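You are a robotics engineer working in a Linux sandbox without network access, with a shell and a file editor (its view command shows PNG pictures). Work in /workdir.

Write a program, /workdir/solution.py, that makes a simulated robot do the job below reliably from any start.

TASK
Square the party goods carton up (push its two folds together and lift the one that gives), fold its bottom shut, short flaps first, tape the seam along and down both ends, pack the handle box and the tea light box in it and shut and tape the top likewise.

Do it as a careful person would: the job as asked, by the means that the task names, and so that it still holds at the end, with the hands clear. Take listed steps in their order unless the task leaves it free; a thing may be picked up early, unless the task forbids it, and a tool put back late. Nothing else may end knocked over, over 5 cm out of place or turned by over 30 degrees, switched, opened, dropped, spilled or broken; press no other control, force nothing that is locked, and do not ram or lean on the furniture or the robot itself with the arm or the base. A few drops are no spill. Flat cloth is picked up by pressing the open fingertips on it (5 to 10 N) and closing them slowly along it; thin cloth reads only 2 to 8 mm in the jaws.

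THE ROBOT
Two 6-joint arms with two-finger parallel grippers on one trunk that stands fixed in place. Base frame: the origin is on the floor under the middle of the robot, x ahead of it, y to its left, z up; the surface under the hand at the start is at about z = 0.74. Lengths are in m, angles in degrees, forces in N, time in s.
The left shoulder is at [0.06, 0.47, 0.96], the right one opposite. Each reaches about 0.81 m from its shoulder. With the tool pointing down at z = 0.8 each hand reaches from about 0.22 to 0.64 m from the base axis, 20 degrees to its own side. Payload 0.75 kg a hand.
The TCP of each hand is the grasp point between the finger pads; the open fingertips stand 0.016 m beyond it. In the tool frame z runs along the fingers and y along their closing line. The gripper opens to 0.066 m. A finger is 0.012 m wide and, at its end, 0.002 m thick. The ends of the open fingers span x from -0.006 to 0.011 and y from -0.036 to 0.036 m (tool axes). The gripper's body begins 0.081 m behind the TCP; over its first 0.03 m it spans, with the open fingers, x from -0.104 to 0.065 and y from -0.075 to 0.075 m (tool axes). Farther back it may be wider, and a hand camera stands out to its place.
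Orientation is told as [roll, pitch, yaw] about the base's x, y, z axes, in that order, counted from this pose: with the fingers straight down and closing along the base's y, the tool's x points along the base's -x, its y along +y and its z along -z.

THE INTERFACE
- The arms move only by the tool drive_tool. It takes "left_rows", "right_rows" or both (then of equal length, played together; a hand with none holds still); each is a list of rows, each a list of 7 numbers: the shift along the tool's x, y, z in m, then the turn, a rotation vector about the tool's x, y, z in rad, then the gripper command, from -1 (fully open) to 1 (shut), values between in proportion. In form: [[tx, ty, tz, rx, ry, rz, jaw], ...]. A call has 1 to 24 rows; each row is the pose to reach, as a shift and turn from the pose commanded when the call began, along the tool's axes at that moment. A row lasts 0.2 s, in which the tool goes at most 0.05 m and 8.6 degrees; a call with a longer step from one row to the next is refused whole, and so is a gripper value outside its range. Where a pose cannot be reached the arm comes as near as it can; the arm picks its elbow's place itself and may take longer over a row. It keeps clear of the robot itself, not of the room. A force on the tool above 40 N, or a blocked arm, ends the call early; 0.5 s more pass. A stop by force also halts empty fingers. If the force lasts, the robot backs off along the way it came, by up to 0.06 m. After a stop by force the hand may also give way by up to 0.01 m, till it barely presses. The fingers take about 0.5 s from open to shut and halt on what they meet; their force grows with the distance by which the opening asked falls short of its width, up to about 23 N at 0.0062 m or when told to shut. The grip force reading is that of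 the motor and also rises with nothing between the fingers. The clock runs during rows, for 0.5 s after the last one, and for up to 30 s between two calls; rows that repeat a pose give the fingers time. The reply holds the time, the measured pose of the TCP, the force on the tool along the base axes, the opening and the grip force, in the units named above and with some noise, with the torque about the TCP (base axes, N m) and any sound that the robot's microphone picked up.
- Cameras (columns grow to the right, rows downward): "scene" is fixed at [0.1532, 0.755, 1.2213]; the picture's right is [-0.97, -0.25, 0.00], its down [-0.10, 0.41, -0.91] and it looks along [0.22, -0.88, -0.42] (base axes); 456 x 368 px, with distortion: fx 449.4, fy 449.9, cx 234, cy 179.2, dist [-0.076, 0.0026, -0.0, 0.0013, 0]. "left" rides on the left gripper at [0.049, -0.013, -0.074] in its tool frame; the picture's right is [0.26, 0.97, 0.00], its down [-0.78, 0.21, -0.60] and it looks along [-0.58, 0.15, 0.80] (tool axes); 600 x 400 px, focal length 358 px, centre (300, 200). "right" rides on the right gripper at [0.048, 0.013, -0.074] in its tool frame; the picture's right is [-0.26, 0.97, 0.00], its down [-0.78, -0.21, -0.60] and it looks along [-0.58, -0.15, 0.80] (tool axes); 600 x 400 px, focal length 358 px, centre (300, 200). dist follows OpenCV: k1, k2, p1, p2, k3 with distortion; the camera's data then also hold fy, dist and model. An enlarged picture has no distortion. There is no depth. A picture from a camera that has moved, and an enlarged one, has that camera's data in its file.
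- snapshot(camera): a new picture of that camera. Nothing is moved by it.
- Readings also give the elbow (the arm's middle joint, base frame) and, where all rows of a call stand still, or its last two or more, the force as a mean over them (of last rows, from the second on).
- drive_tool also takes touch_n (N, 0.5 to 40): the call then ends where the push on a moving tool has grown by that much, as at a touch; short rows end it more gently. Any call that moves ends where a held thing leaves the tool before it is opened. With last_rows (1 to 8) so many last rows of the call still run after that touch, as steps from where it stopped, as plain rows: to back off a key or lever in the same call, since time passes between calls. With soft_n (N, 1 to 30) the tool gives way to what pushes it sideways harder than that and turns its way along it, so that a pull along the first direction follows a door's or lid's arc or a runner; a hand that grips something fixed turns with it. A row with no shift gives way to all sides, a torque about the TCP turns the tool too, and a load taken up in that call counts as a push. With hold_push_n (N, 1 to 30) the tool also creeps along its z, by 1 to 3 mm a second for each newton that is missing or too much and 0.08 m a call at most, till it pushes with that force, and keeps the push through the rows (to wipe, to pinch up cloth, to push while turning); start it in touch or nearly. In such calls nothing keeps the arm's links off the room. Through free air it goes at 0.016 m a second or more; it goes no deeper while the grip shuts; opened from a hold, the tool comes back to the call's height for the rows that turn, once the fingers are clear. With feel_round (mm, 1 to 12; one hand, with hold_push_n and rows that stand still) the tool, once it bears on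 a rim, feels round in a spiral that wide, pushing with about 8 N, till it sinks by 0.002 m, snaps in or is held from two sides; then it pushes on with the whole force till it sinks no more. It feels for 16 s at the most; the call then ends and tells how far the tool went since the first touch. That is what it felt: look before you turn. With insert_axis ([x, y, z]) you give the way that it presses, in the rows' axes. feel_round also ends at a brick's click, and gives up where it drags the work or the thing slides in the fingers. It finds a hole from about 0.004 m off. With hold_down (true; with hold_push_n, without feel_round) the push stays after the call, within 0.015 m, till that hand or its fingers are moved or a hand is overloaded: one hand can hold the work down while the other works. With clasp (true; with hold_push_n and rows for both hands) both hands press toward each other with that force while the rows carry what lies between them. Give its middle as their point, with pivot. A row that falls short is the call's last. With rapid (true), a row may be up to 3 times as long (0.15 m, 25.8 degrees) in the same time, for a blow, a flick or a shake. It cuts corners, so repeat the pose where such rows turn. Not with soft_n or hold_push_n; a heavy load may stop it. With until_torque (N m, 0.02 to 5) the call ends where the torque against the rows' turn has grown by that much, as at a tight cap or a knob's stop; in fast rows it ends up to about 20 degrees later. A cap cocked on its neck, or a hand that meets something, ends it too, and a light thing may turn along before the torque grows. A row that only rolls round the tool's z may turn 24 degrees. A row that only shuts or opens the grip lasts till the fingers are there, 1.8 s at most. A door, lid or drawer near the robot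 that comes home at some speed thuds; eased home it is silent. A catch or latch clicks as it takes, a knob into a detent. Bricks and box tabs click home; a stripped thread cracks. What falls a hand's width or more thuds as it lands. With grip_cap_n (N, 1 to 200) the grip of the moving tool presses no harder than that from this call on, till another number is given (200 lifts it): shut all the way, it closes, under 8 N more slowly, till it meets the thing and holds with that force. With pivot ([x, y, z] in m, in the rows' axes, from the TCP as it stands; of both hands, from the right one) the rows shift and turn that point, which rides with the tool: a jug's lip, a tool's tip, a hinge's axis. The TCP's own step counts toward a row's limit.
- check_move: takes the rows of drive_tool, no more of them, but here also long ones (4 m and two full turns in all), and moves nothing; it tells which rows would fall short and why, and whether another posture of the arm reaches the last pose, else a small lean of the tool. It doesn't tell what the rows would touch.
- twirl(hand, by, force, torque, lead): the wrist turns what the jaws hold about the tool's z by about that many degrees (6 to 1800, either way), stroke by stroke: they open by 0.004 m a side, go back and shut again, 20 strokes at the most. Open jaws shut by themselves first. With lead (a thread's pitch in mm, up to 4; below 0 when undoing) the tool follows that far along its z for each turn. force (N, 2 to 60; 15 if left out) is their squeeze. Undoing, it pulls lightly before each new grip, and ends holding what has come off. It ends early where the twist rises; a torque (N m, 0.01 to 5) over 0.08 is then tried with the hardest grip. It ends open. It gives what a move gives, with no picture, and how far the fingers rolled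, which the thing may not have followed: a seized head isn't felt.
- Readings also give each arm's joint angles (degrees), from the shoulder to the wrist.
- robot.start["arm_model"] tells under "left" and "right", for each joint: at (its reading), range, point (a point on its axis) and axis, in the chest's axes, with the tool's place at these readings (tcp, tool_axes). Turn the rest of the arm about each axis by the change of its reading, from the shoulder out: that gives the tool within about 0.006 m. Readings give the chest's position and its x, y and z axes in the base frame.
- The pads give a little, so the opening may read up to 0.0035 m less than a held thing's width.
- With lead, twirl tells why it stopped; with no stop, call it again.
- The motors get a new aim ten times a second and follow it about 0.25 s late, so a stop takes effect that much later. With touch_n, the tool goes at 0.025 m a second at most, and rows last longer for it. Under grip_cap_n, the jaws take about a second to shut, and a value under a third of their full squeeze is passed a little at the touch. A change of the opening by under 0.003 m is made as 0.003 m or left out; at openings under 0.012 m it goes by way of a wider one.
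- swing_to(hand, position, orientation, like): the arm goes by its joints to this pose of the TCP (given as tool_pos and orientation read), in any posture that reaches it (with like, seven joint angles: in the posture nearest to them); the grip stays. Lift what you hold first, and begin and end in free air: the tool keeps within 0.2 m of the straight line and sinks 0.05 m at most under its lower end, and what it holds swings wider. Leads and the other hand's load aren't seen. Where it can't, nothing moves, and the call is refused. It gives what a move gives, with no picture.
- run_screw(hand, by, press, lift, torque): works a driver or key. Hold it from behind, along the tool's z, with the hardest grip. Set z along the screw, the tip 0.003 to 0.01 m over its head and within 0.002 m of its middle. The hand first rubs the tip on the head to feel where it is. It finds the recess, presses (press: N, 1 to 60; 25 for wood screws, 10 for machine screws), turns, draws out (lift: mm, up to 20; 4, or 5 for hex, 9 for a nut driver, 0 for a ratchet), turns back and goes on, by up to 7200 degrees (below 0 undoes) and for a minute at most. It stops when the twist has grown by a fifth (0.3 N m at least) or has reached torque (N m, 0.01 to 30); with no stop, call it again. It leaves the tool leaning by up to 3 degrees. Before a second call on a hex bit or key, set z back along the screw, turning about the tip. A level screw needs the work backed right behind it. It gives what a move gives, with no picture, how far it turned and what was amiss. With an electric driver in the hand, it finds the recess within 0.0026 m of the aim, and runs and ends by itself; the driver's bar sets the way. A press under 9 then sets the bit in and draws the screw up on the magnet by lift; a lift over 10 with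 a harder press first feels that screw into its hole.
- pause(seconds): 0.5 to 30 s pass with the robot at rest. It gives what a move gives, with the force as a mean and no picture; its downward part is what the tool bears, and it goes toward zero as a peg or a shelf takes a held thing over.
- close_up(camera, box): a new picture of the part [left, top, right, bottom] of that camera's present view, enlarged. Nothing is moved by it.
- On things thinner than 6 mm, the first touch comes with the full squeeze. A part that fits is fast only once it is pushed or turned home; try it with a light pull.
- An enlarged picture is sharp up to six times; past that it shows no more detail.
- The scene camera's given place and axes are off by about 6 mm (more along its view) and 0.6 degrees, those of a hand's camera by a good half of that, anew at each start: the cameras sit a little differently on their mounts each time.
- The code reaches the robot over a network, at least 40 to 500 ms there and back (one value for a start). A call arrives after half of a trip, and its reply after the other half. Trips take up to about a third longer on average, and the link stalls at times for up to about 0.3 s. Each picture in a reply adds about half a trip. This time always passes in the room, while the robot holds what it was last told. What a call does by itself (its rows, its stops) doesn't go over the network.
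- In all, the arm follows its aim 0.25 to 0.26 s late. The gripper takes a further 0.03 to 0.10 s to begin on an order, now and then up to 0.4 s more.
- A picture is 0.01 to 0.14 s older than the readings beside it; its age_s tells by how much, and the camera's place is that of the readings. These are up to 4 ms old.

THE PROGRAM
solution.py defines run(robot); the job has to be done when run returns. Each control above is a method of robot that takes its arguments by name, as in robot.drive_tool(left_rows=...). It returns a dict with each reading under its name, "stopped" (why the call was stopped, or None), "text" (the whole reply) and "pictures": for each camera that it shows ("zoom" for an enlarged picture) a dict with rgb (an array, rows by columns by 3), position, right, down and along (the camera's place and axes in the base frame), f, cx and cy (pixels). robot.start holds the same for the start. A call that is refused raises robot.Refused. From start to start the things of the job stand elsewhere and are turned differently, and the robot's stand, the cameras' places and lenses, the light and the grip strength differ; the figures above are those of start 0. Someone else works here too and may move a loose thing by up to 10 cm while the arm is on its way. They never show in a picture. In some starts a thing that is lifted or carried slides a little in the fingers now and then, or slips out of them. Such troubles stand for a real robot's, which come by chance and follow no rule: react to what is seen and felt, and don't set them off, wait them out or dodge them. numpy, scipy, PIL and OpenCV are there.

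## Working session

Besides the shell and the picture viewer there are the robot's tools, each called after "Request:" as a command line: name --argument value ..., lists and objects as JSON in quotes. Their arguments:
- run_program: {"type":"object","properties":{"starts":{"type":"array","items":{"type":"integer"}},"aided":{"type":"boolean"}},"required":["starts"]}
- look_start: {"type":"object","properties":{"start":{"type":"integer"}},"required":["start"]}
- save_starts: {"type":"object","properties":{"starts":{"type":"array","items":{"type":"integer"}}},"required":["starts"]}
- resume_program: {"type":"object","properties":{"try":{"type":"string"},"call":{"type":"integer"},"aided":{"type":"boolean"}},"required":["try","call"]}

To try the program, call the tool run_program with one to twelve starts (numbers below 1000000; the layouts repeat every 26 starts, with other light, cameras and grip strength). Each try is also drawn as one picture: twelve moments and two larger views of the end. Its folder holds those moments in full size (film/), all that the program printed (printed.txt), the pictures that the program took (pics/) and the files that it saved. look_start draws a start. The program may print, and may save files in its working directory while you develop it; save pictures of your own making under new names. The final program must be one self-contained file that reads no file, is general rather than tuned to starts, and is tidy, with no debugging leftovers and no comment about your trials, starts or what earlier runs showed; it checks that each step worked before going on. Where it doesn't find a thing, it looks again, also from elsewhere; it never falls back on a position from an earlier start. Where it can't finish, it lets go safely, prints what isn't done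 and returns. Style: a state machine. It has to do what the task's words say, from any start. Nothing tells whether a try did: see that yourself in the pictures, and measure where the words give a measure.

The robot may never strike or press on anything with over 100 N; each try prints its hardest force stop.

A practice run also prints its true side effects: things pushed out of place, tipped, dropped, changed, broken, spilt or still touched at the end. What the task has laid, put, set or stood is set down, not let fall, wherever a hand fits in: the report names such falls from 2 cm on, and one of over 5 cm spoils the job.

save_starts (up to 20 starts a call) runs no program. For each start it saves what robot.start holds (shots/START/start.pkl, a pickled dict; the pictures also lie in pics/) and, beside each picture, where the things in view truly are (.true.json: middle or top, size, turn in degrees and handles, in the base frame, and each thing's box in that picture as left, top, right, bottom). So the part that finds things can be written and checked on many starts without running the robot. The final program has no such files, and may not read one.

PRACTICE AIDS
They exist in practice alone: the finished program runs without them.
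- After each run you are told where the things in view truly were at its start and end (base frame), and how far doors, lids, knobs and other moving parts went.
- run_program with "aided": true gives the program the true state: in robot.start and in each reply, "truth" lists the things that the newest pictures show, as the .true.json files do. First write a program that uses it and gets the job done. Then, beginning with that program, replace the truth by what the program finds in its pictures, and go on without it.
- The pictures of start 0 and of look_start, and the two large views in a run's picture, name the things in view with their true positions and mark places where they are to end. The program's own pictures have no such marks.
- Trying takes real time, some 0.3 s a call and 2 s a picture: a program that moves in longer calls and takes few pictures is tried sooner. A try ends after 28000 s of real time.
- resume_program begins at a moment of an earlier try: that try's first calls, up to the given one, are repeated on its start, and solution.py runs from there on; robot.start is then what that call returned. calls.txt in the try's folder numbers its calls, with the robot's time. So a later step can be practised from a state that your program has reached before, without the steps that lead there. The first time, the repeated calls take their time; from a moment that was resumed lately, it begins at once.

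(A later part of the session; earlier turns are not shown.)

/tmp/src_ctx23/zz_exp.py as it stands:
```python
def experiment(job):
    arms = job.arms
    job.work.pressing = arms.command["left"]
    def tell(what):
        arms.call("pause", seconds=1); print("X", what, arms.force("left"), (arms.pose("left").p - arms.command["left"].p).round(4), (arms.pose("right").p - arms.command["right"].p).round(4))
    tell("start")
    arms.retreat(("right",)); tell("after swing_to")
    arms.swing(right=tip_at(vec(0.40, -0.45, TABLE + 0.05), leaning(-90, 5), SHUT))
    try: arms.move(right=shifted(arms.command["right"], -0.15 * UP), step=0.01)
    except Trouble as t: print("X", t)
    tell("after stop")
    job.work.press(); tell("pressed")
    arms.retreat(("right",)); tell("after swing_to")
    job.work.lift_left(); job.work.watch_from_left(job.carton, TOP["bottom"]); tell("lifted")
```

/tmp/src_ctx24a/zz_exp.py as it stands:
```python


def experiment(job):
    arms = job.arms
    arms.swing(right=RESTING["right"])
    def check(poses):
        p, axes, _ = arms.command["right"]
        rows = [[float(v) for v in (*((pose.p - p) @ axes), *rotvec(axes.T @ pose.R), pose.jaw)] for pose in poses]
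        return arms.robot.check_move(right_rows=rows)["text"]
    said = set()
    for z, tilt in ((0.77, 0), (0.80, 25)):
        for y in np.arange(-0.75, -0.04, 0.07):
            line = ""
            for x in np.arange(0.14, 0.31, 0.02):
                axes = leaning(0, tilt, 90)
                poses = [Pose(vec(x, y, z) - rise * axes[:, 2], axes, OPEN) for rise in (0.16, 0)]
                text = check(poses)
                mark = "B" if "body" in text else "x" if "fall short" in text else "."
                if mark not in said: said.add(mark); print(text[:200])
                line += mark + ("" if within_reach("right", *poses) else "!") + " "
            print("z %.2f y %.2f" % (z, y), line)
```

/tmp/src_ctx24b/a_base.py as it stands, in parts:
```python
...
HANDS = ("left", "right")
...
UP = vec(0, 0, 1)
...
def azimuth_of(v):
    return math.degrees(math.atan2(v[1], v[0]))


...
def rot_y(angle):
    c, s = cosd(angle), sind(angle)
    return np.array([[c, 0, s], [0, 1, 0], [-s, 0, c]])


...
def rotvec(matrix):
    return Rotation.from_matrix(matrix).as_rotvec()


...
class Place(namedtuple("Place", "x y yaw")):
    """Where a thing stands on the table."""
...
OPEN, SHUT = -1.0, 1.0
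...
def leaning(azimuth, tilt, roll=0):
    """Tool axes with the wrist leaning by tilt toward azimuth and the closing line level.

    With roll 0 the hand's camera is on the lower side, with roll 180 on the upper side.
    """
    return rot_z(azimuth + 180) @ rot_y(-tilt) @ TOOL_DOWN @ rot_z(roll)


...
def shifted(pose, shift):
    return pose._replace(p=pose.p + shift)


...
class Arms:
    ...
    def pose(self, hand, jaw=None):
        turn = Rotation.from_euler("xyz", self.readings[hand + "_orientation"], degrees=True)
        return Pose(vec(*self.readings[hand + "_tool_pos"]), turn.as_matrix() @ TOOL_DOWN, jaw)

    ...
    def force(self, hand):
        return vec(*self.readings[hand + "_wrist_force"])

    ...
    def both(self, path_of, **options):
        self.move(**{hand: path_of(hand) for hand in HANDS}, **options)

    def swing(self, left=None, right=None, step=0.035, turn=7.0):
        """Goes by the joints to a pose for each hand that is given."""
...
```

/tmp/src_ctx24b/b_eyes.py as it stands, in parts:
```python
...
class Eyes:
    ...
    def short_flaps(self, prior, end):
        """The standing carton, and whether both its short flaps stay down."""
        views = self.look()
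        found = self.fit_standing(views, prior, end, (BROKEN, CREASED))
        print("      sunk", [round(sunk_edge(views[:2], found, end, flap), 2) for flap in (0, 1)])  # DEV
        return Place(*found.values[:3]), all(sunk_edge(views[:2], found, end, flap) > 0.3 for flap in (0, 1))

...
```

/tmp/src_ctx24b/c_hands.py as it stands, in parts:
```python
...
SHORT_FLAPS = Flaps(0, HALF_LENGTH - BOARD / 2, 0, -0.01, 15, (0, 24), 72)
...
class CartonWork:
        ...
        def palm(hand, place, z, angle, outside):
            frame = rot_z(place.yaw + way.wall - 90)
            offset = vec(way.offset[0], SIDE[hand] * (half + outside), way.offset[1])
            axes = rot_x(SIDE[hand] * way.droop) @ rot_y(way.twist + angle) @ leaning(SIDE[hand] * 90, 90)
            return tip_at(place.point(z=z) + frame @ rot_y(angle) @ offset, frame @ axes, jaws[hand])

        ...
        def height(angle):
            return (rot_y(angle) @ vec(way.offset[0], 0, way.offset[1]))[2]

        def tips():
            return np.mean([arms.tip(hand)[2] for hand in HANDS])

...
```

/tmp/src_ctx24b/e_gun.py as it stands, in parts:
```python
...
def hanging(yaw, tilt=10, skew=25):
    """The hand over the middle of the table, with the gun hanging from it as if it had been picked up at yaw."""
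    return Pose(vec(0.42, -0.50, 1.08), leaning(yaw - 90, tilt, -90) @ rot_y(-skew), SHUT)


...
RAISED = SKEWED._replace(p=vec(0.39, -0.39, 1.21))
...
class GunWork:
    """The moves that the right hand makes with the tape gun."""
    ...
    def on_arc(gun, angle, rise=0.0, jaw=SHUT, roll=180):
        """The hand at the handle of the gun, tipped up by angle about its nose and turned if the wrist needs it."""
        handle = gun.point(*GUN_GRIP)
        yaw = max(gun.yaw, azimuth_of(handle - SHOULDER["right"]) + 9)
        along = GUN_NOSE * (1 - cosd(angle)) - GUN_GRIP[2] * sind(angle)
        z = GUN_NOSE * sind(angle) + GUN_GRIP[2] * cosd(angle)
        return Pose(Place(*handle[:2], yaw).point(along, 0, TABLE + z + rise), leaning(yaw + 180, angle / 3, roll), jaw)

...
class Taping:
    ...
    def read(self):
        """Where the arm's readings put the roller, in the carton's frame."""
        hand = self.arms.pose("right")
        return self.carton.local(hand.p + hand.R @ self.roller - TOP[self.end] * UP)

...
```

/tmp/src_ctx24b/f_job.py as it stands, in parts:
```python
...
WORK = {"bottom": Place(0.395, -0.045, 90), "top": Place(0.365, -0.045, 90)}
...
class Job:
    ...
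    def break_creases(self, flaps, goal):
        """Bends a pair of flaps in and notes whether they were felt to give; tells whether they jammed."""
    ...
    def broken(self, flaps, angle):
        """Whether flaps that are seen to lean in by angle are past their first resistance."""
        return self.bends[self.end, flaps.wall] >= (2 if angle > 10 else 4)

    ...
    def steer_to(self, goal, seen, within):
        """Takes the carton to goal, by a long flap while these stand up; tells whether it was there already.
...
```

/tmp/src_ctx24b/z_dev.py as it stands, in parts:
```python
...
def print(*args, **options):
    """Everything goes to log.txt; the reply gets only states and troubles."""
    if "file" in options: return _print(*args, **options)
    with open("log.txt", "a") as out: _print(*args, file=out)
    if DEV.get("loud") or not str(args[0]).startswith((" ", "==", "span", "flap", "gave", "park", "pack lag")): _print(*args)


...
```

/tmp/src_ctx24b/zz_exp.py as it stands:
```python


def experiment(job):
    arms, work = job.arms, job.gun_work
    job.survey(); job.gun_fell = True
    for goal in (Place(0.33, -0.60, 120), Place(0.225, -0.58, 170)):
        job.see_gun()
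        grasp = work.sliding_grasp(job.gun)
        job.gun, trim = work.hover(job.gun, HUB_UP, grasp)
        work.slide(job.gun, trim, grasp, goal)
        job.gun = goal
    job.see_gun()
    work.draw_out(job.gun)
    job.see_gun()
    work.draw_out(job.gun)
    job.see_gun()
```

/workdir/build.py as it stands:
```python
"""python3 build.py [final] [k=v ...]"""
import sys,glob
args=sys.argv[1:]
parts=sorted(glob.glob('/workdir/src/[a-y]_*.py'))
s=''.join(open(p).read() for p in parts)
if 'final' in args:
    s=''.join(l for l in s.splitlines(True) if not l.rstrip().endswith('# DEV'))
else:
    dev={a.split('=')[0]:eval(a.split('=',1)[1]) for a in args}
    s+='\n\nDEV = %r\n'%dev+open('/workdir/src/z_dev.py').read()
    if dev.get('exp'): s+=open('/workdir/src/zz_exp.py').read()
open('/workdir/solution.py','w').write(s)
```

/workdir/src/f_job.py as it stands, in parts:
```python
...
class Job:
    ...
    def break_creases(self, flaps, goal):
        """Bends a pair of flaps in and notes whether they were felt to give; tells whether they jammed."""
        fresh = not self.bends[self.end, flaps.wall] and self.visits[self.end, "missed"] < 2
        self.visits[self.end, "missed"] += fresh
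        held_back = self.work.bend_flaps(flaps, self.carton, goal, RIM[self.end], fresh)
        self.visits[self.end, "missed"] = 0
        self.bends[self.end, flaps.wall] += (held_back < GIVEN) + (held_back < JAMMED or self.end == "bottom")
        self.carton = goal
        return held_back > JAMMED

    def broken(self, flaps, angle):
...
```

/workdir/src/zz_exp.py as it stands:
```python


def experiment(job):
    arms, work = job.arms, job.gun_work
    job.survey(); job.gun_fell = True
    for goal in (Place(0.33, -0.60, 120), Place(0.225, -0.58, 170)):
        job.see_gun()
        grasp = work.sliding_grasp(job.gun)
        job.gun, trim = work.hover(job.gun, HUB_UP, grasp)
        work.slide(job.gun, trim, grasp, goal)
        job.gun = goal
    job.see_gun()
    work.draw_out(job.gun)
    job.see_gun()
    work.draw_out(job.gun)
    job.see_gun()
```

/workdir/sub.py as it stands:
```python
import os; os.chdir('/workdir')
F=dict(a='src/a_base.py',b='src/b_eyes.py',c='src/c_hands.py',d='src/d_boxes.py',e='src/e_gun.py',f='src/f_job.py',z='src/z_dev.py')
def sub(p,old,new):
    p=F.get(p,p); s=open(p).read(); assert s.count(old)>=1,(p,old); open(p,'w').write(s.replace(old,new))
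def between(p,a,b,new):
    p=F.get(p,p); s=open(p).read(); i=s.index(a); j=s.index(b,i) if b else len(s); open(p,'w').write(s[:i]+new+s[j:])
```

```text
    seen = self.see_standing(CREASED, *[AJAR, SPRUNG] * (bends > 0), *[CLOSED] * bool(self.rips[self.end]))
                                       ~~~~~~~~~~~~~~~^~~~~~~~~~~~~
TypeError: can't multiply sequence by non-int of type 'numpy.bool'

start 179: the program crashed; ended at 374 s after 241 calls; force stops 0; side effects: none; picture: runs/158_start179/film.png
truly, at the start (base frame, m): handle box middle [0.384, -0.008, 0.759], turned 140.0 degrees; party goods carton inside top [0.433, -0.245, 0.828], turned -92.0 degrees; tea light box middle [0.556, 0.004, 0.758], turned -72.0 degrees; small bucket middle [0.51, 0.544, 0.794], turned -102.0 degrees; small bucket middle [0.525, 0.712, 0.794], turned -76.0 degrees; cord end middle [0.337, 0.473, 0.746], turned 180.0 degrees; cord end middle [0.291, 0.473, 0.746], turned 0.0 degrees; party goods carton back bottom flap middle [0.378, -0.413, 0.752], turned to 0.0 degrees (shut 90.0, open 0.0); party goods carton front bottom flap middle [0.384, -0.244, 0.742], turned to 0.0 degrees (shut 90.0, open 0.0); party goods carton left bottom flap middle [0.389, -0.209, 0.749], turned to 0.0 degrees (shut 90.0, open 0.0); party goods carton back wall middle [0.482, -0.417, 0.752], turned to 178.0 degrees (shut 90.0, open 0.0); party goods carton left wall middle [0.489, -0.212, 0.749], turned to 2.0 degrees (shut 90.0, open 0.0); small bucket middle [0.515, 0.88, 0.794], turned -86.0 degrees; party goods carton back top flap middle [0.585, -0.421, 0.752], turned to 0.0 degrees (shut 90.0, open 0.0); party goods carton front top flap middle [0.591, -0.251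, 0.742], turned to 0.0 degrees (shut 90.0, open 0.0); party goods carton left top flap middle [0.589, -0.216, 0.749], turned to 0.0 degrees (shut 90.0, open 0.0)
truly, at the end (base frame, m): party goods carton middle [0.333, -0.198, 0.886], turned -17.0 degrees; handle box middle [0.357, 0.244, 0.759], turned -169.0 degrees; party goods carton inside top [0.358, -0.115, 0.941], turned -17.0 degrees; tea light box middle [0.565, 0.224, 0.758], turned -1.0 degrees; party goods carton back bottom flap middle [0.384, -0.051, 0.986], turned to 24.4 degrees (shut 90.0, open 0.0); party goods carton front bottom flap middle [0.337, -0.184, 0.988], turned to 19.5 degrees (shut 90.0, open 0.0); party goods carton left bottom flap middle [0.285, -0.095, 0.94], turned to 93.8 degrees (shut 90.0, open 0.0); party goods carton right bottom flap middle [0.437, -0.137, 0.944], turned to 89.5 degrees (shut 90.0, open 0.0); party goods carton back wall middle [0.39, -0.034, 0.886], turned to 92.3 degrees (shut 90.0, open 0.0); party goods carton left wall middle [0.245, -0.08, 0.886], turned to 87.7 degrees (shut 90.0, open 0.0); party goods carton right wall middle [0.478, -0.151, 0.886], turned to 87.7 degrees (shut 90.0, open 0.0); party goods carton back top flap middle [0.389, -0.035, 0.783], turned to 0.8 degrees (shut 90.0, open 0.0); party goods carton left top flap middle [0.245, -0.08, 0.787], turned to -0.0 degrees (shut 90.0, open 0.0); party goods carton right top flap middle [0.478, -0.152, 0.787], turned to 0.0 degrees (shut 90.0, open 0.0)
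truly, parts that move: party goods carton back bottom flap turns from 90 (shut) to 0 (open) degrees: 0 at the start, -10.5 to 53.4 on the way, 24.4 at the end; party goods carton front bottom flap turns from 90 (shut) to 0 (open) degrees: 0 at the start, -7.9 to 44.1 on the way, 19.5 at the end; party goods carton left bottom flap turns from 90 (shut) to 0 (open) degrees: 0 at the start, 0 to 167.2 on the way, 93.8 at the end; party goods carton back wall turns from 90 (shut) to 0 (open) degrees: 178 at the start, 51 to 178 on the way, 92.3 at the end; party goods carton left wall turns from 90 (shut) to 0 (open) degrees: 2 at the start, 2 to 129 on the way, 87.7 at the end; party goods carton back top flap turns from 90 (shut) to 0 (open) degrees: 0 at the start, -1.3 to 7.9 on the way, 0.8 at the end; party goods carton front top flap turns from 90 (shut) to 0 (open) degrees: 0 at the start, -2.3 to 3.4 on the way, -0.1 at the end; party goods carton left top flap turns from 90 (shut) to 0 (open) degrees: 0 at the start, 0 to 0 on the way, -0 at the end
Traceback (most recent call last):
  File "solution.py", line 2601, in run
    job.step()
    ~~~~~~~~^^
  File "solution.py", line 2024, in step
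    self.state = getattr(self, state)()
                 ~~~~~~~~~~~~~~~~~~~~^^
  File "solution.py", line 2209, in turn_for_taping
    seen = self.see_standing(CREASED, *[AJAR, SPRUNG] * (bends > 0), *[CLOSED] * bool(self.rips[self.end]))
                                       ~~~~~~~~~~~~~~~^~~~~~~~~~~~~
TypeError: can't multiply sequence by non-int of type 'numpy.bool'

start 180: the program crashed; ended at 334 s after 202 calls; force stops 0; side effects: none; picture: runs/158_start180/film.png
truly, at the start (base frame, m): handle box middle [0.246, 0.298, 0.759], turned -51.0 degrees; party goods carton inside top [0.275, -0.03, 0.828], turned -90.0 degrees; tea light box middle [0.484, 0.224, 0.758], turned 111.0 degrees; blue tape gun middle [0.354, -0.501, 0.769], turned 10.0 degrees; party goods carton left wall middle [0.33, 0.005, 0.749], turned to 2.0 degrees (shut 90.0, open 0.0); party goods carton right top flap middle [0.43, -0.235, 0.745], turned to -0.0 degrees (shut 90.0, open 0.0); party goods carton left top flap middle [0.43, 0.005, 0.749], turned to 0.0 degrees (shut 90.0, open 0.0); party goods carton left bottom flap middle [0.23, 0.005, 0.749], turned to 0.0 degrees (shut 90.0, open 0.0); party goods carton back top flap middle [0.434, -0.2, 0.752], turned to 0.0 degrees (shut 90.0, open 0.0); party goods carton back wall middle [0.33, -0.2, 0.752], turned to 178.0 degrees (shut 90.0, open 0.0); party goods carton front top flap middle [0.434, -0.03, 0.742], turned to 0.0 degrees (shut 90.0, open 0.0); party goods carton front bottom flap middle [0.226, -0.03, 0.742], turned to 0.0 degrees (shut 90.0, open 0.0); party goods carton back bottom flap middle [0.226, -0.2, 0.752], turned to 0.0 degrees (shut 90.0, open 0.0)
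truly, at the end (base frame, m): party goods carton middle [0.347, -0.196, 0.886], turned -15.0 degrees; handle box middle [0.343, 0.323, 0.759], turned 1.0 degrees; party goods carton inside top [0.369, -0.112, 0.941], turned -15.0 degrees; tea light box middle [0.55, 0.322, 0.758], turned -179.0 degrees; party goods carton front bottom flap middle [0.35, -0.183, 0.988], turned to 17.6 degrees (shut 90.0, open 0.0); party goods carton back bottom flap middle [0.391, -0.053, 0.983], turned to 34.4 degrees (shut 90.0, open 0.0); party goods carton left bottom flap middle [0.296, -0.094, 0.942], turned to 91.9 degrees (shut 90.0, open 0.0); party goods carton right bottom flap middle [0.449, -0.131, 0.942], turned to 91.5 degrees (shut 90.0, open 0.0); party goods carton back wall middle [0.398, -0.03, 0.886], turned to 92.3 degrees (shut 90.0, open 0.0); party goods carton left wall middle [0.254, -0.081, 0.886], turned to 87.7 degrees (shut 90.0, open 0.0); party goods carton right wall middle [0.49, -0.144, 0.886], turned to 87.7 degrees (shut 90.0, open 0.0); party goods carton front top flap middle [0.347, -0.196, 0.783], turned to -0.1 degrees (shut 90.0, open 0.0); party goods carton left top flap middle [0.254, -0.081, 0.786], turned to 0.0 degrees (shut 90.0, open 0.0); party goods carton back top flap middle [0.397, -0.033, 0.783], turned to 5.1 degrees (shut 90.0, open 0.0); party goods carton right top flap middle [0.49, -0.144, 0.786], turned to -0.0 degrees (shut 90.0, open 0.0); carton leaflet middle [0.714, -0.135, 0.873], turned -90.0 degrees
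truly, parts that move: party goods carton left wall turns from 90 (shut) to 0 (open) degrees: 2 at the start, 2 to 133.2 on the way, 87.7 at the end; party goods carton right top flap turns from 90 (shut) to 0 (open) degrees: -0 at the start, -0 to -0 on the way, -0 at the end; party goods carton left top flap turns from 90 (shut) to 0 (open) degrees: 0 at the start, 0 to 0 on the way, 0 at the end; party goods carton left bottom flap turns from 90 (shut) to 0 (open) degrees: 0 at the start, 0 to 163.9 on the way, 91.9 at the end; party goods carton back top flap turns from 90 (shut) to 0 (open) degrees: 0 at the start, -1.1 to 18.3 on the way, 5.1 at the end; party goods carton back wall turns from 90 (shut) to 0 (open) degrees: 178 at the start, 46.8 to 178 on the way, 92.3 at the end; party goods carton front top flap turns from 90 (shut) to 0 (open) degrees: 0 at the start, -15.7 to 3 on the way, -0.1 at the end; party goods carton front bottom flap turns from 90 (shut) to 0 (open) degrees: 0 at the start, -2.5 to 39 on the way, 17.6 at the end
Traceback (most recent call last):
  File "solution.py", line 2601, in run
    job.step()
    ~~~~~~~~^^
  File "solution.py", line 2024, in step
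    self.state = getattr(self, state)()
                 ~~~~~~~~~~~~~~~~~~~~^^
  File "solution.py", line 2209, in turn_for_taping
    seen = self.see_standing(CREASED, *[AJAR, SPRUNG] * (bends > 0), *[CLOSED] * bool(self.rips[self.end]))
                                       ~~~~~~~~~~~~~~~^~~~~~~~~~~~~
TypeError: can't multiply sequence by non-int of type 'numpy.bool'
```

```bash
cd /workdir && python3 - <<'E'
from sub import *
sub('c','        return held_back\n','        return float(held_back)\n')
E
awk '/bottom square_up/{f=1} f' runs/158_start169/log.txt | cut -c1-190 | head -24; grep "roll:" runs/158_start169/trace.txt | cut -c1-170; for s in 164 166; do grep -B9 -A8 "is not seen" runs/158_start$s/log.txt | cut -c1-130 | grep -v "^   [lr]"; done; grep -B3 -A1 "blocked" runs/158_start165/trace.txt | cut -c1-200
```

```text
== [76] bottom square_up t=113
span 0.011
gave 0.018088716196235033
== [101] bottom stand_up t=161
   [105] lying (400 -0 88.3) open 67  sup 0.47 0.92 0.92 0.92
span 0.021
span 0.0094
   !! ('stopped in row 3 (left hand): the force on the tool passed its limit at 40 N (the readings are from after the stop)',) [('stand_up', 2147), ('roll', 1190), ('drive', 319)]
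stand_up: stopped in row 3 (left hand): the force on the tool passed its limit at 40 N (the readings are from after the stop)
== [113] bottom recover t=188
   left [0.4329 0.1036 0.9642] [24.7, 32.3, 0.0, 108.2, 113.9, 76.5, -15.6] [1.7, 0.8, -1.7] 0.066
   right [ 0.4238 -0.1905  0.9485] [12.7, 30.1, 0.0, 116.7, 103.8, 84.5, -13.9] [5.9, -1.3, -5.5] 0.0
== [119] bottom check_standing t=199
   [123] stands True sup 0.76 0.09 0.26 0.26 0.27 0.19
== [123] bottom break_short_flaps t=201
   [127] standing (536 -97 81.7) skew -7 short [17.  4.] long [2. 2.] |  sup 0.79 0.09
   !! ('the left hand cannot reach [0.563 0.025 1.08 ]',) [('break_short_flaps', 2174), ('break_creases', 2159), ('bend_flaps', 1244), ('swing', 333)]
break_short_flaps: the left hand cannot reach [0.563 0.025 1.08 ]
== [127] bottom recover t=205
   left [0.2933 0.2992 1.2297] [28.3, -10.9, 0.0, 69.2, 12.5, 112.6, -45.8] [-3.4, 2.4, -6.8] 0.066
   right [ 0.2931 -0.3004  1.2272] [27.9, -11.3, 0.0, 70.2, 12.6, 112.0, -46.3] [-4.5, -2.9, -6.9] 0.066
== [130] bottom break_short_flaps t=210
   [134] standing (536 -95 82.1) skew -8 short [25.  2.] long [ 2. -2.] |  sup 0.67 0.69 0.65
   !! ('the left hand cannot reach [0.562 0.026 1.08 ]',) [('break_short_flaps', 2174), ('break_creases', 2159), ('bend_flaps', 1244), ('swing', 333)]
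[106] roll:1172 l (374 169 1040) d(-1 -0 -4) F(2 1 3) w66 r (361 -237 1048) d(-2 -0 4) F(1 -1 3) w0   
[107] roll:1173 l (375 143 842) d(1 3 -6) F(-4 2 4) w66 r (363 -205 850) d(-1 2 2) F(-3 -1 4) w0   
[108] roll:1174 l (380 93 842) d(7 13 -5) F(-6 9 7) w66 r (367 -189 852) d(2 -2 4) F(-3 -5 5) w0   
[109] roll:1177 l (388 103 846) d(38 34 -4) F(-1 24 11) w64 r (375 -164 857) d(27 -25 7) F(-5 -21 9) w0   
[110] roll:1183 l (369 89 849) d(27 29 -23) F(5 16 -9) w66 r (365 -168 865) d(17 -18 -5) F(0 -16 -4) w0   
[111] roll:1185 l (418 85 981) d(36 30 5) F(-4 21 11) w66 r (409 -169 976) d(20 -25 0) F(-4 -18 -0) w0   
[112] roll:1185 l (428 86 970) d(45 31 33) F(-6 19 30) w66 r (417 -170 958) d(29 -26 22) F(-3 -19 17) w0   
[113] roll:1190 l (431 88 967) d(48 33 75) F(2 1 -2) w66 r (422 -175 951) d(33 -30 60) F(6 -1 -6) w0 stopped in row 3 (left hand): the force on the tool passed its limit 
== [0] bottom survey t=0
   [3] gun side 0 (454 -681 7.3) sup 0.76
== [3] bottom make_room t=3
   [7] boxes h(397 170 -20.5) t(489 6 -14.7) sup 0.95 0.95
park handle box Place(x=np.float64(0.39736110533124336), y=np.float64(0.16995553666115393), yaw=np.float64(-20.495206727401296)) G
   [11] box_below h(396 171 -16.5) sup 0.95 0.95
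   [15] box_below UNSEEN sup 0.69 0.12
make_room: the handle box is not seen
== [15] bottom recover t=26
== [22] bottom make_room t=40
   [26] boxes h(419 113 -20.8) t(489 7 -14.5) sup 0.92 0.92
park handle box Place(x=np.float64(0.4190276742718987), y=np.float64(0.11285489449188697), yaw=np.float64(-20.788650755890377)) Gr
   [30] box_below h(419 113 -16.8) sup 0.95 0.95
   [35] box_below h(423 115 -16.2) sup 0.97 0.97
== [0] bottom survey t=0
   [3] gun side 0 (489 -632 11.2) sup 0.75
== [3] bottom make_room t=3
   [7] boxes h(334 97 -70.8) t(469 9 -90.2) sup 0.90 0.94
park handle box Place(x=np.float64(0.33425200586935166), y=np.float64(0.09725506448639334), yaw=np.float64(-70.81824637096344)) Gr
   [11] box_below h(340 108 -67.1) sup 0.94 0.94
   [14] box_below UNSEEN sup 0.36 0.24
make_room: the handle box is not seen
== [14] bottom recover t=24
== [21] bottom make_room t=37
   [25] boxes h(314 170 -70.5) t(469 9 -90.3) sup 0.78 0.93
park handle box Place(x=np.float64(0.31413723202073834), y=np.float64(0.1695954876119181), yaw=np.float64(-70.54095732622741)) Gra
   [31] box_below h(319 182 -67.8) sup 0.94 0.94
   [35] box_below h(321 180 -67.2) sup 0.96 0.96
[103] raise_fold:1118 l (354 -12 740) d(17 9 4) F(-1 11 9) w0 r (386 -386 841) d(7 -25 -4) F(1 -15 -0) w25   
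[104] raise_fold:1123 l (355 -12 739) d(15 7 5) F(1 8 9) w0 r (388 -376 867) d(9 -33 -4) F(0 -18 1) w25   
[105] raise_fold:1125 l (360 -7 739) d(14 8 4) F(-1 11 8) w0   
[106] raise_fold:1126 r (402 -326 914) d(37 -132 11) F(3 0 3) w27 stopped in row 7 (right hand): the arm was blocked; the commanded pose is now the measured one  
[107] retreat:360 r (401 -330 912) d(-1 -3 -2) F(2 1 1) w66   
```

```bash
cd /workdir && python3 - <<'E'
from sub import *
between('c','''        drop = tips() - (goal_z + height(way.angle) + sag) + 0.004
''','''        arms.both(lambda hand: palm(hand, goal, goal_z + 0.2, way.angle, 0.09))''',
'''        above = tips() - (goal_z + height(way.angle) + sag) + 0.004
        while above > 0 and sum(arms.force(hand)[2] for hand in HANDS) < 26:
            arms.both(lambda hand: shifted(arms.command[hand], -min(above, 0.014) * UP), step=0.008)
            above -= min(above, 0.014)
        arms.both(lambda hand: palm(hand, goal, goal_z + 0.005 + max(above, 0), way.angle, 0.03), step=0.01)
''')
between('f','''        if self.broken(SHORT_FLAPS, seen.short_flaps[1]):''','''        jammed = self.break_creases(SHORT''',
'''        if not self.steer_to(WORK[self.end], seen, 0.07):
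            return "break_short_flaps"
        if self.broken(SHORT_FLAPS, seen.short_flaps[1]):
            return "crease_short_flaps"
''')
E
ls runs/158_start180/at_* | tail -4; tail -12 runs/158_start180/log.txt | cut -c1-120; grep -h "\] standing" runs/158_start*/log.txt runs/151_start*/log.txt | awk '{gsub(/[()]/,""); if ($5>60 && $5<120) print $3, $4, $5}' | sort -k3 -n | sed -n '1,4p;$p' ; grep -h -A1 "bottom break_short" runs/158_start*/log.txt runs/151_start*/log.txt | grep standing | awk '{gsub(/[()]/,""); d=sqrt(($3-395)^2+($4+45)^2); if (d>35 || $5<75 || $5>105) print $3,$4,$5,$7}' | sort -u | head
```

```text
runs/158_start180/at_167_check_short_flaps.pkl
runs/158_start180/at_171_turn_for_taping.pkl
runs/158_start180/at_183_turn_for_taping.pkl
runs/158_start180/at_202_turn_for_taping.pkl
== [167] bottom check_short_flaps t=278
      sunk [np.float32(2.96), np.float32(1.36)]
   [171] short_flaps (395 -37 89.8) True |  sup 0.83 0.81 0.82
== [171] bottom turn_for_taping t=282
   [175] standing (394 -37 89.5) skew -1 short [112.  87.] long [ 0. -1.] |  sup 0.84 0.81
flap 0.0026
== [183] bottom turn_for_taping t=305
   [187] standing (373 -132 166.9) skew -3 short [104.  85.] long [ 1. -1.] |  sup 0.85 0.85
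flap 0.0035
flap 0.0032
flap held back 0.015
== [202] bottom turn_for_taping t=334
386 -17 76.2
536 -97 81.7
537 -96 81.9
538 -96 82.0
366 -54 96.4
395 25 90.8 -7
398 40 93.1 -9
419 -29 127.0 -32
536 -95 82.1 -8
536 -97 81.7 -7
537 -95 82.1 -8
537 -96 81.9 -8
537 -96 82.1 -7
537 -96 82.2 -7
537 -97 82.1 -7
```

```bash
cd /workdir && python3 build.py "resume=('158_start180',183)" troubles=6
```

```text
(no output)
```

Request:
resume_program --try "158_start180" --call 183 --aided true

```text
start 180: the program ran to its end; ended at 574 s after 158 calls; force stops 0; side effects: tape gun is still touched; picture: runs/159_start180/film.png
truly, at the start (base frame, m): handle box middle [0.246, 0.298, 0.759], turned -51.0 degrees; party goods carton inside top [0.275, -0.03, 0.828], turned -90.0 degrees; tea light box middle [0.484, 0.224, 0.758], turned 111.0 degrees; blue tape gun middle [0.354, -0.501, 0.769], turned 10.0 degrees; party goods carton left wall middle [0.33, 0.005, 0.749], turned to 2.0 degrees (shut 90.0, open 0.0); party goods carton right top flap middle [0.43, -0.235, 0.745], turned to -0.0 degrees (shut 90.0, open 0.0); party goods carton left top flap middle [0.43, 0.005, 0.749], turned to 0.0 degrees (shut 90.0, open 0.0); party goods carton left bottom flap middle [0.23, 0.005, 0.749], turned to 0.0 degrees (shut 90.0, open 0.0); party goods carton back top flap middle [0.434, -0.2, 0.752], turned to 0.0 degrees (shut 90.0, open 0.0); party goods carton back wall middle [0.33, -0.2, 0.752], turned to 178.0 degrees (shut 90.0, open 0.0); party goods carton front top flap middle [0.434, -0.03, 0.742], turned to 0.0 degrees (shut 90.0, open 0.0); party goods carton front bottom flap middle [0.226, -0.03, 0.742], turned to 0.0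 degrees (shut 90.0, open 0.0); party goods carton back bottom flap middle [0.226, -0.2, 0.752], turned to 0.0 degrees (shut 90.0, open 0.0)
truly, at the end (base frame, m): party goods carton middle [0.35, -0.191, 0.886], turned -9.0 degrees; handle box middle [0.343, 0.323, 0.759], turned 1.0 degrees; party goods carton inside top [0.364, -0.105, 0.941], turned -9.0 degrees; tea light box middle [0.55, 0.322, 0.758], turned -179.0 degrees; blue tape gun middle [0.395, -0.537, 0.832], turned -22.0 degrees; party goods carton back wall middle [0.384, -0.021, 0.886], turned to 92.3 degrees (shut 90.0, open 0.0); party goods carton back bottom flap middle [0.377, -0.063, 0.947], turned to 90.3 degrees (shut 90.0, open 0.0); party goods carton left bottom flap middle [0.289, -0.095, 0.942], turned to 91.6 degrees (shut 90.0, open 0.0); party goods carton right bottom flap middle [0.445, -0.116, 0.942], turned to 91.3 degrees (shut 90.0, open 0.0); party goods carton back top flap middle [0.383, -0.025, 0.783], turned to 5.7 degrees (shut 90.0, open 0.0); party goods carton left wall middle [0.246, -0.086, 0.886], turned to 87.7 degrees (shut 90.0, open 0.0); party goods carton front bottom flap middle [0.357, -0.148, 0.947], turned to 90.0 degrees (shut 90.0, open 0.0); party goods carton right wall middle [0.487, -0.125, 0.886], turned to 87.7 degrees (shut 90.0, open 0.0); party goods carton front top flap middle [0.35, -0.194, 0.783], turned to -3.3 degrees (shut 90.0, open 0.0); party goods carton left top flap middle [0.246, -0.087, 0.786], turned to -0.0 degrees (shut 90.0, open 0.0); party goods carton right top flap middle [0.487, -0.125, 0.786], turned to 0.0 degrees (shut 90.0, open 0.0)
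truly, parts that move: party goods carton left wall turns from 90 (shut) to 0 (open) degrees: 2 at the start, 2 to 133.2 on the way, 87.7 at the end; party goods carton right top flap turns from 90 (shut) to 0 (open) degrees: -0 at the start, -0 to -0 on the way, 0 at the end; party goods carton left top flap turns from 90 (shut) to 0 (open) degrees: 0 at the start, 0 to 0 on the way, -0 at the end; party goods carton left bottom flap turns from 90 (shut) to 0 (open) degrees: 0 at the start, 0 to 163.9 on the way, 91.6 at the end; party goods carton back top flap turns from 90 (shut) to 0 (open) degrees: 0 at the start, -1.1 to 18.4 on the way, 5.7 at the end; party goods carton back wall turns from 90 (shut) to 0 (open) degrees: 178 at the start, 46.8 to 178 on the way, 92.3 at the end; party goods carton front top flap turns from 90 (shut) to 0 (open) degrees: 0 at the start, -18.5 to 3 on the way, -3.3 at the end; party goods carton front bottom flap turns from 90 (shut) to 0 (open) degrees: 0 at the start, -2.5 to 90.3 on the way, 90 at the end
return_gun: right hand out of reach, approached as far as the arm can: row 19 (row 19: the arm would meet the robot's body
return_gun: right hand out of reach, approached as far as the arm can: row 8 (row 8: joint 6 at its end (1 is at the shoulder)
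return_gun: right hand out of reach, approached as far as the arm can: row 1 (row 1: joint 6 at its end (1 is at the shoulder)
return_gun: right hand out of reach, approached as far as the arm can: row 1 (row 1: joint 6 at its end (1 is at the shoulder)
return_gun: right hand out of reach, approached as far as the arm can: row 1 (row 1: joint 6 at its end (1 is at the shoulder)
return_gun: right hand out of reach, approached as far as the arm can: row 1 (row 1: joint 6 at its end (1 is at the shoulder)
return_gun: right hand out of reach, approached as far as the arm can: row 1 (row 1: joint 6 at its end (1 is at the shoulder)
END bottom recover ['tape the bottom', 'pack the handle box', 'pack the tea light box', 'fold the top shut', 'tape the top', 'put the tape gun back']
```

```bash
cd /workdir && d=$(ls -d runs/159_start180); awk '/bottom turn_over/{f=1} f' $d/log.txt | grep -v "box_below\|colour\|seam\|band\|roller\|boxes\|gun" | cut -c1-150 | head -50; grep "roll:\|bend_flaps" $d/trace.txt | sed -n '14,40p' | cut -c1-130
```

```text
[202] bend_flaps:1255 l (356 -91 981) d(14 6 -6) F(7 -8 3) w32 r (339 -143 1001) d(7 -2 17) F(-2 -5 24) w30   
[203] bend_flaps:1262 l (346 -86 1040) d(1 -1 -20) F(0 -1 -4) w40 r (327 -156 1046) d(-1 -2 -11) F(0 1 -5) w40   
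[208] roll:1172 l (424 61 1090) d(-1 0 4) F(0 0 2) w66 r (338 -265 1089) d(-0 -1 3) F(1 -2 3) w0   
[209] roll:1173 l (416 33 890) d(-1 1 0) F(-7 4 4) w66 r (346 -236 891) d(-0 -1 2) F(-4 -1 4) w0   
[210] roll:1174 l (401 -24 891) d(-1 1 1) F(-7 6 3) w66 r (351 -217 892) d(-0 -1 3) F(-4 -2 5) w0   
[211] roll:1177 l (407 -17 891) d(48 29 -1) F(7 14 0) w66 r (363 -194 892) d(15 -20 1) F(-9 -20 5) w0   
[212] roll:1183 l (388 -35 894) d(47 30 -19) F(10 9 -8) w66 r (350 -213 906) d(15 -14 -6) F(2 -13 -7) w0   
[213] roll:1185 l (388 -36 895) d(47 30 -13) F(7 13 -5) w66 r (350 -214 907) d(15 -15 0) F(-4 -16 4) w0   
[214] roll:1191 l (388 -36 892) d(48 29 -3) F(1 19 2) w66 r (348 -214 893) d(13 -15 -1) F(-7 -17 4) w0   
[215] roll:1193 l (391 -11 880) d(-1 -2 -11) F(7 -5 -6) w66 r (342 -240 893) d(4 1 2) F(4 0 2) w0   
[216] roll:1194 l (407 48 1074) d(2 -1 -12) F(0 -1 -4) w66 r (324 -299 1082) d(-1 0 -3) F(1 1 -4) w0   
```

```bash
cd /workdir && d=runs/159_start180; awk '/bottom take_gun/{f=1} f' $d/log.txt | grep -v "seam\|band\|roller_" | cut -c1-250 | head -24; awk '/cut|carry_back|turn:|put_back|withdraw/' $d/trace.txt | cut -c1-150 | head -12; tail -22 $d/tape.txt | head -3
```

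```text
== [236] bottom take_gun t=394
   [239] gun side 0 (396 -476 10.6)err(8 9 0.6) tilt 0 sup 0.77
   [243] gun_below (394 -482 10.7)err(6 3 0.7) tilt 0 sup 0.95 0.93
== [255] bottom tape_far_end t=445
   [258] roller (365 -98 172.3) at (-183 6 963) hand (97 19 225) sup 0.46 0.37 0.19 0.86
   [260] roller (365 -98 172.3) at (-159 -2 963) hand (97 23 223) sup 0.45 0.34 0.27 0.82
== [308] bottom tape_near_end t=512
== [328] bottom return_gun t=540
   !! ("right hand out of reach, approached as far as the arm can: row 19 (row 19: the arm would meet the robot's body",) [('return_gun', 2279), ('put_back', 1710), ('drive', 319)]
return_gun: right hand out of reach, approached as far as the arm can: row 19 (row 19: the arm would meet the robot's body
== [335] bottom recover t=567
   left [0.3939 0.1728 1.025 ] [29.3, 8.9, 0.0, 90.8, 30.4, 71.3, 103.9] [2.0, -0.7, -0.6] 0.0661
   right [ 0.2622 -0.533   0.776 ] [-18.1, 6.3, 0.0, 150.7, 2.3, 22.4, 149.4] [-5.1, 0.0, 10.6] 0.0223
== [335] bottom return_gun t=567
   !! ('right hand out of reach, approached as far as the arm can: row 8 (row 8: joint 6 at its end (1 is at the shoulder)',) [('return_gun', 2278), ('carry_back', 1772), ('turn', 1759), ('drive', 319)]
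return_gun: right hand out of reach, approached as far as the arm can: row 8 (row 8: joint 6 at its end (1 is at the shoulder)
== [336] bottom recover t=569
   left [0.3938 0.1729 1.0252] [29.3, 8.9, 0.0, 90.8, 30.4, 71.3, 103.9] [1.7, -1.2, -0.5] 0.0661
   right [ 0.307  -0.5218  0.8595] [-18.9, -2.2, 0.0, 135.6, 11.5, 51.6, 174.9] [0.4, 1.3, -8.2] 0.022
== [336] bottom return_gun t=569
   !! ('right hand out of reach, approached as far as the arm can: row 1 (row 1: joint 6 at its end (1 is at the shoulder)',) [('return_gun', 2278), ('carry_back', 1772), ('turn', 1759), ('drive', 319)]
return_gun: right hand out of reach, approached as far as the arm can: row 1 (row 1: joint 6 at its end (1 is at the shoulder)
== [337] bottom recover t=570
   left [0.3938 0.1729 1.0253] [29.3, 8.9, 0.0, 90.8, 30.4, 71.3, 103.9] [2.9, -2.0, -0.3] 0.0661
[249] turn:1759 r (420 -502 1056) d(3 2 -9) F(12 2 -1) w22   
[250] turn:1759 r (425 -501 1056) d(0 1 -8) F(8 -0 -3) w22   
[251] turn:1759 r (420 -498 1059) d(-4 -1 -5) F(-7 2 -8) w22   
[326] cut:1968 r (14 -42 1176) d(-4 -0 -11) F(5 -9 -10) w23   snap 
[327] cut:1969 r (182 -58 1223) d(-5 7 -20) F(-0 3 -7) w23   
[329] carry_back:1771 r (394 -388 1189) d(-2 -3 -7) F(-5 1 -10) w23   
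[330] turn:1759 r (421 -502 1058) d(-3 1 -7) F(-5 0 -9) w22   
[331] turn:1759 r (415 -503 1062) d(-1 -0 -2) F(-10 -0 -9) w22   
[332] turn:1759 r (415 -500 1062) d(-0 -1 -2) F(-11 1 -9) w22   
[333] put_back:1707 r (325 -517 1006) d(-0 -1 -4) F(6 -2 -1) w22   
[334] put_back:1709 r (358 -519 948) d(3 -3 7) F(-0 -0 5) w22   
[335] put_back:1710 r (265 -532 760) d(-0 1 9) F(-5 0 11) w22   
[305] (61 -25 46) side -6 read (47 -5 -4) est (47 3)  T1.00 w22.9  rip
[306] (78 -24 51) side -8 read (64 -7 -4) est (64 1)  T1.06 w22.9  rip
[307] (95 -23 56) side -8 read (81 -7 -4) est (81 1)  T1.01 w22.9  rip
```

```bash
cd /workdir && cat > src/zz_exp.py <<'E'


def experiment(job):
    arms = job.arms
    arms.swing(right=GunWork.on_arc(Place(0.42, -0.5, 10), 0, 0.2, OPEN))
    def check(poses):
        p, axes, _ = arms.command["right"]
        rows = [[float(v) for v in (*((pose.p - p) @ axes), *rotvec(axes.T @ pose.R), pose.jaw)] for pose in poses]
        return arms.robot.check_move(right_rows=rows)["text"]
    for rise in (0.002, -0.006):
      for yaw in (0, 25):
        for y in (-0.43, -0.48, -0.53, -0.58, -0.64):
            line = ""
            for x in np.arange(0.35, 0.405, 0.01):
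                text = check([GunWork.on_arc(Place(x, y, yaw), 0, r, OPEN) for r in (0.1, rise)])
                line += "B" if "body" in text else "x" if "fall short" in text else "."
            print("rise", rise, "yaw", yaw, "y", y, line, file=open("grid.txt", "a"))
E
python3 build.py exp=1 loud=1; python3 - <<'E'
exec(open('/workdir/src/a_base.py').read())
exec(open('/workdir/src/e_gun.py').read().split('class Taping')[0])
for yaw in (17,100,257): print(yaw, azimuth_of(hanging(yaw).R[:,1]), azimuth_of(GunWork.on_arc(Place(.5,-.5,yaw),30).R[:,1]))
print(azimuth_of(RAISED.R[:,1]), azimuth_of((leaning(167,57,-90)@rot_y(-22))[:,1]))
E
```

```text
17 -73.00000000000001 -73.0
100 10.000000000000005 9.999999999999977
257 167.0 167.0
167.0 166.99999999999997
```

Request:
run_program --starts '[24]' --aided true

```text
start 24: the program ran to its end; ended at 45 s after 122 calls; force stops 0; side effects: none; picture: runs/160_start24/film.png
truly, at the start (base frame, m): handle box middle [0.246, 0.298, 0.759], turned -51.0 degrees; party goods carton inside top [0.275, -0.03, 0.828], turned -90.0 degrees; tea light box middle [0.484, 0.224, 0.758], turned 111.0 degrees; blue tape gun middle [0.354, -0.501, 0.769], turned 10.0 degrees; party goods carton right top flap middle [0.43, -0.235, 0.745], turned to -0.0 degrees (shut 90.0, open 0.0); party goods carton back top flap middle [0.434, -0.2, 0.752], turned to 0.0 degrees (shut 90.0, open 0.0); party goods carton back wall middle [0.33, -0.2, 0.752], turned to 178.0 degrees (shut 90.0, open 0.0); party goods carton back bottom flap middle [0.226, -0.2, 0.752], turned to 0.0 degrees (shut 90.0, open 0.0); party goods carton left top flap middle [0.43, 0.005, 0.749], turned to 0.0 degrees (shut 90.0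, open 0.0); party goods carton left wall middle [0.33, 0.005, 0.749], turned to 2.0 degrees (shut 90.0, open 0.0)
truly, at the end (base frame, m): handle box middle [0.246, 0.298, 0.759], turned -51.0 degrees; party goods carton inside top [0.275, -0.03, 0.828], turned -90.0 degrees; tea light box middle [0.484, 0.224, 0.758], turned 111.0 degrees; blue tape gun middle [0.354, -0.501, 0.769], turned 10.0 degrees; party goods carton right wall middle [0.33, -0.235, 0.745], turned to 2.0 degrees (shut 90.0, open 0.0); party goods carton right bottom flap middle [0.23, -0.235, 0.745], turned to -0.0 degrees (shut 90.0, open 0.0); party goods carton back wall middle [0.33, -0.2, 0.752], turned to 178.0 degrees (shut 90.0, open 0.0); party goods carton back bottom flap middle [0.226, -0.2, 0.752], turned to 0.0 degrees (shut 90.0, open 0.0); party goods carton back top flap middle [0.434, -0.2, 0.752], turned to 0.0 degrees (shut 90.0, open 0.0); party goods carton left top flap middle [0.43, 0.005, 0.749], turned to 0.0 degrees (shut 90.0, open 0.0); party goods carton left wall middle [0.33, 0.005, 0.749], turned to 2.0 degrees (shut 90.0, open 0.0)
truly, parts that move: party goods carton right top flap turns from 90 (shut) to 0 (open) degrees: -0 at the start, -0 to -0 on the way, -0 at the end; party goods carton back top flap turns from 90 (shut) to 0 (open) degrees: 0 at the start, 0 to 0 on the way, 0 at the end; party goods carton back wall turns from 90 (shut) to 0 (open) degrees: 178 at the start, 178 to 178 on the way, 178 at the end; party goods carton back bottom flap turns from 90 (shut) to 0 (open) degrees: 0 at the start, 0 to 0 on the way, 0 at the end; party goods carton left top flap turns from 90 (shut) to 0 (open) degrees: 0 at the start, 0 to 0 on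 the way, 0 at the end; party goods carton left wall turns from 90 (shut) to 0 (open) degrees: 2 at the start, 2 to 2 on the way, 2 at the end; party goods carton right wall turns from 90 (shut) to 0 (open) degrees: 2 at the start, 2 to 2 on the way, 2 at the end; party goods carton right bottom flap turns from 90 (shut) to 0 (open) degrees: -0 at the start, -0 to -0 on the way, -0 at the end
```

```bash
cd /workdir && cat runs/160_start24/grid.txt | paste - - - - -
```

```text
rise 0.002 yaw 0 y -0.43 BBBBB.	rise 0.002 yaw 0 y -0.48 BBBBB.	rise 0.002 yaw 0 y -0.53 BBB...	rise 0.002 yaw 0 y -0.58 ......	rise 0.002 yaw 0 y -0.64 ......
rise 0.002 yaw 25 y -0.43 B.....	rise 0.002 yaw 25 y -0.48 ......	rise 0.002 yaw 25 y -0.53 ......	rise 0.002 yaw 25 y -0.58 ......	rise 0.002 yaw 25 y -0.64 ......
rise -0.006 yaw 0 y -0.43 BBBBB.	rise -0.006 yaw 0 y -0.48 BBBBB.	rise -0.006 yaw 0 y -0.53 BBB...	rise -0.006 yaw 0 y -0.58 ......	rise -0.006 yaw 0 y -0.64 ......
rise -0.006 yaw 25 y -0.43 B.....	rise -0.006 yaw 25 y -0.48 ......	rise -0.006 yaw 25 y -0.53 ......	rise -0.006 yaw 25 y -0.58 ......	rise -0.006 yaw 25 y -0.64 ......
```

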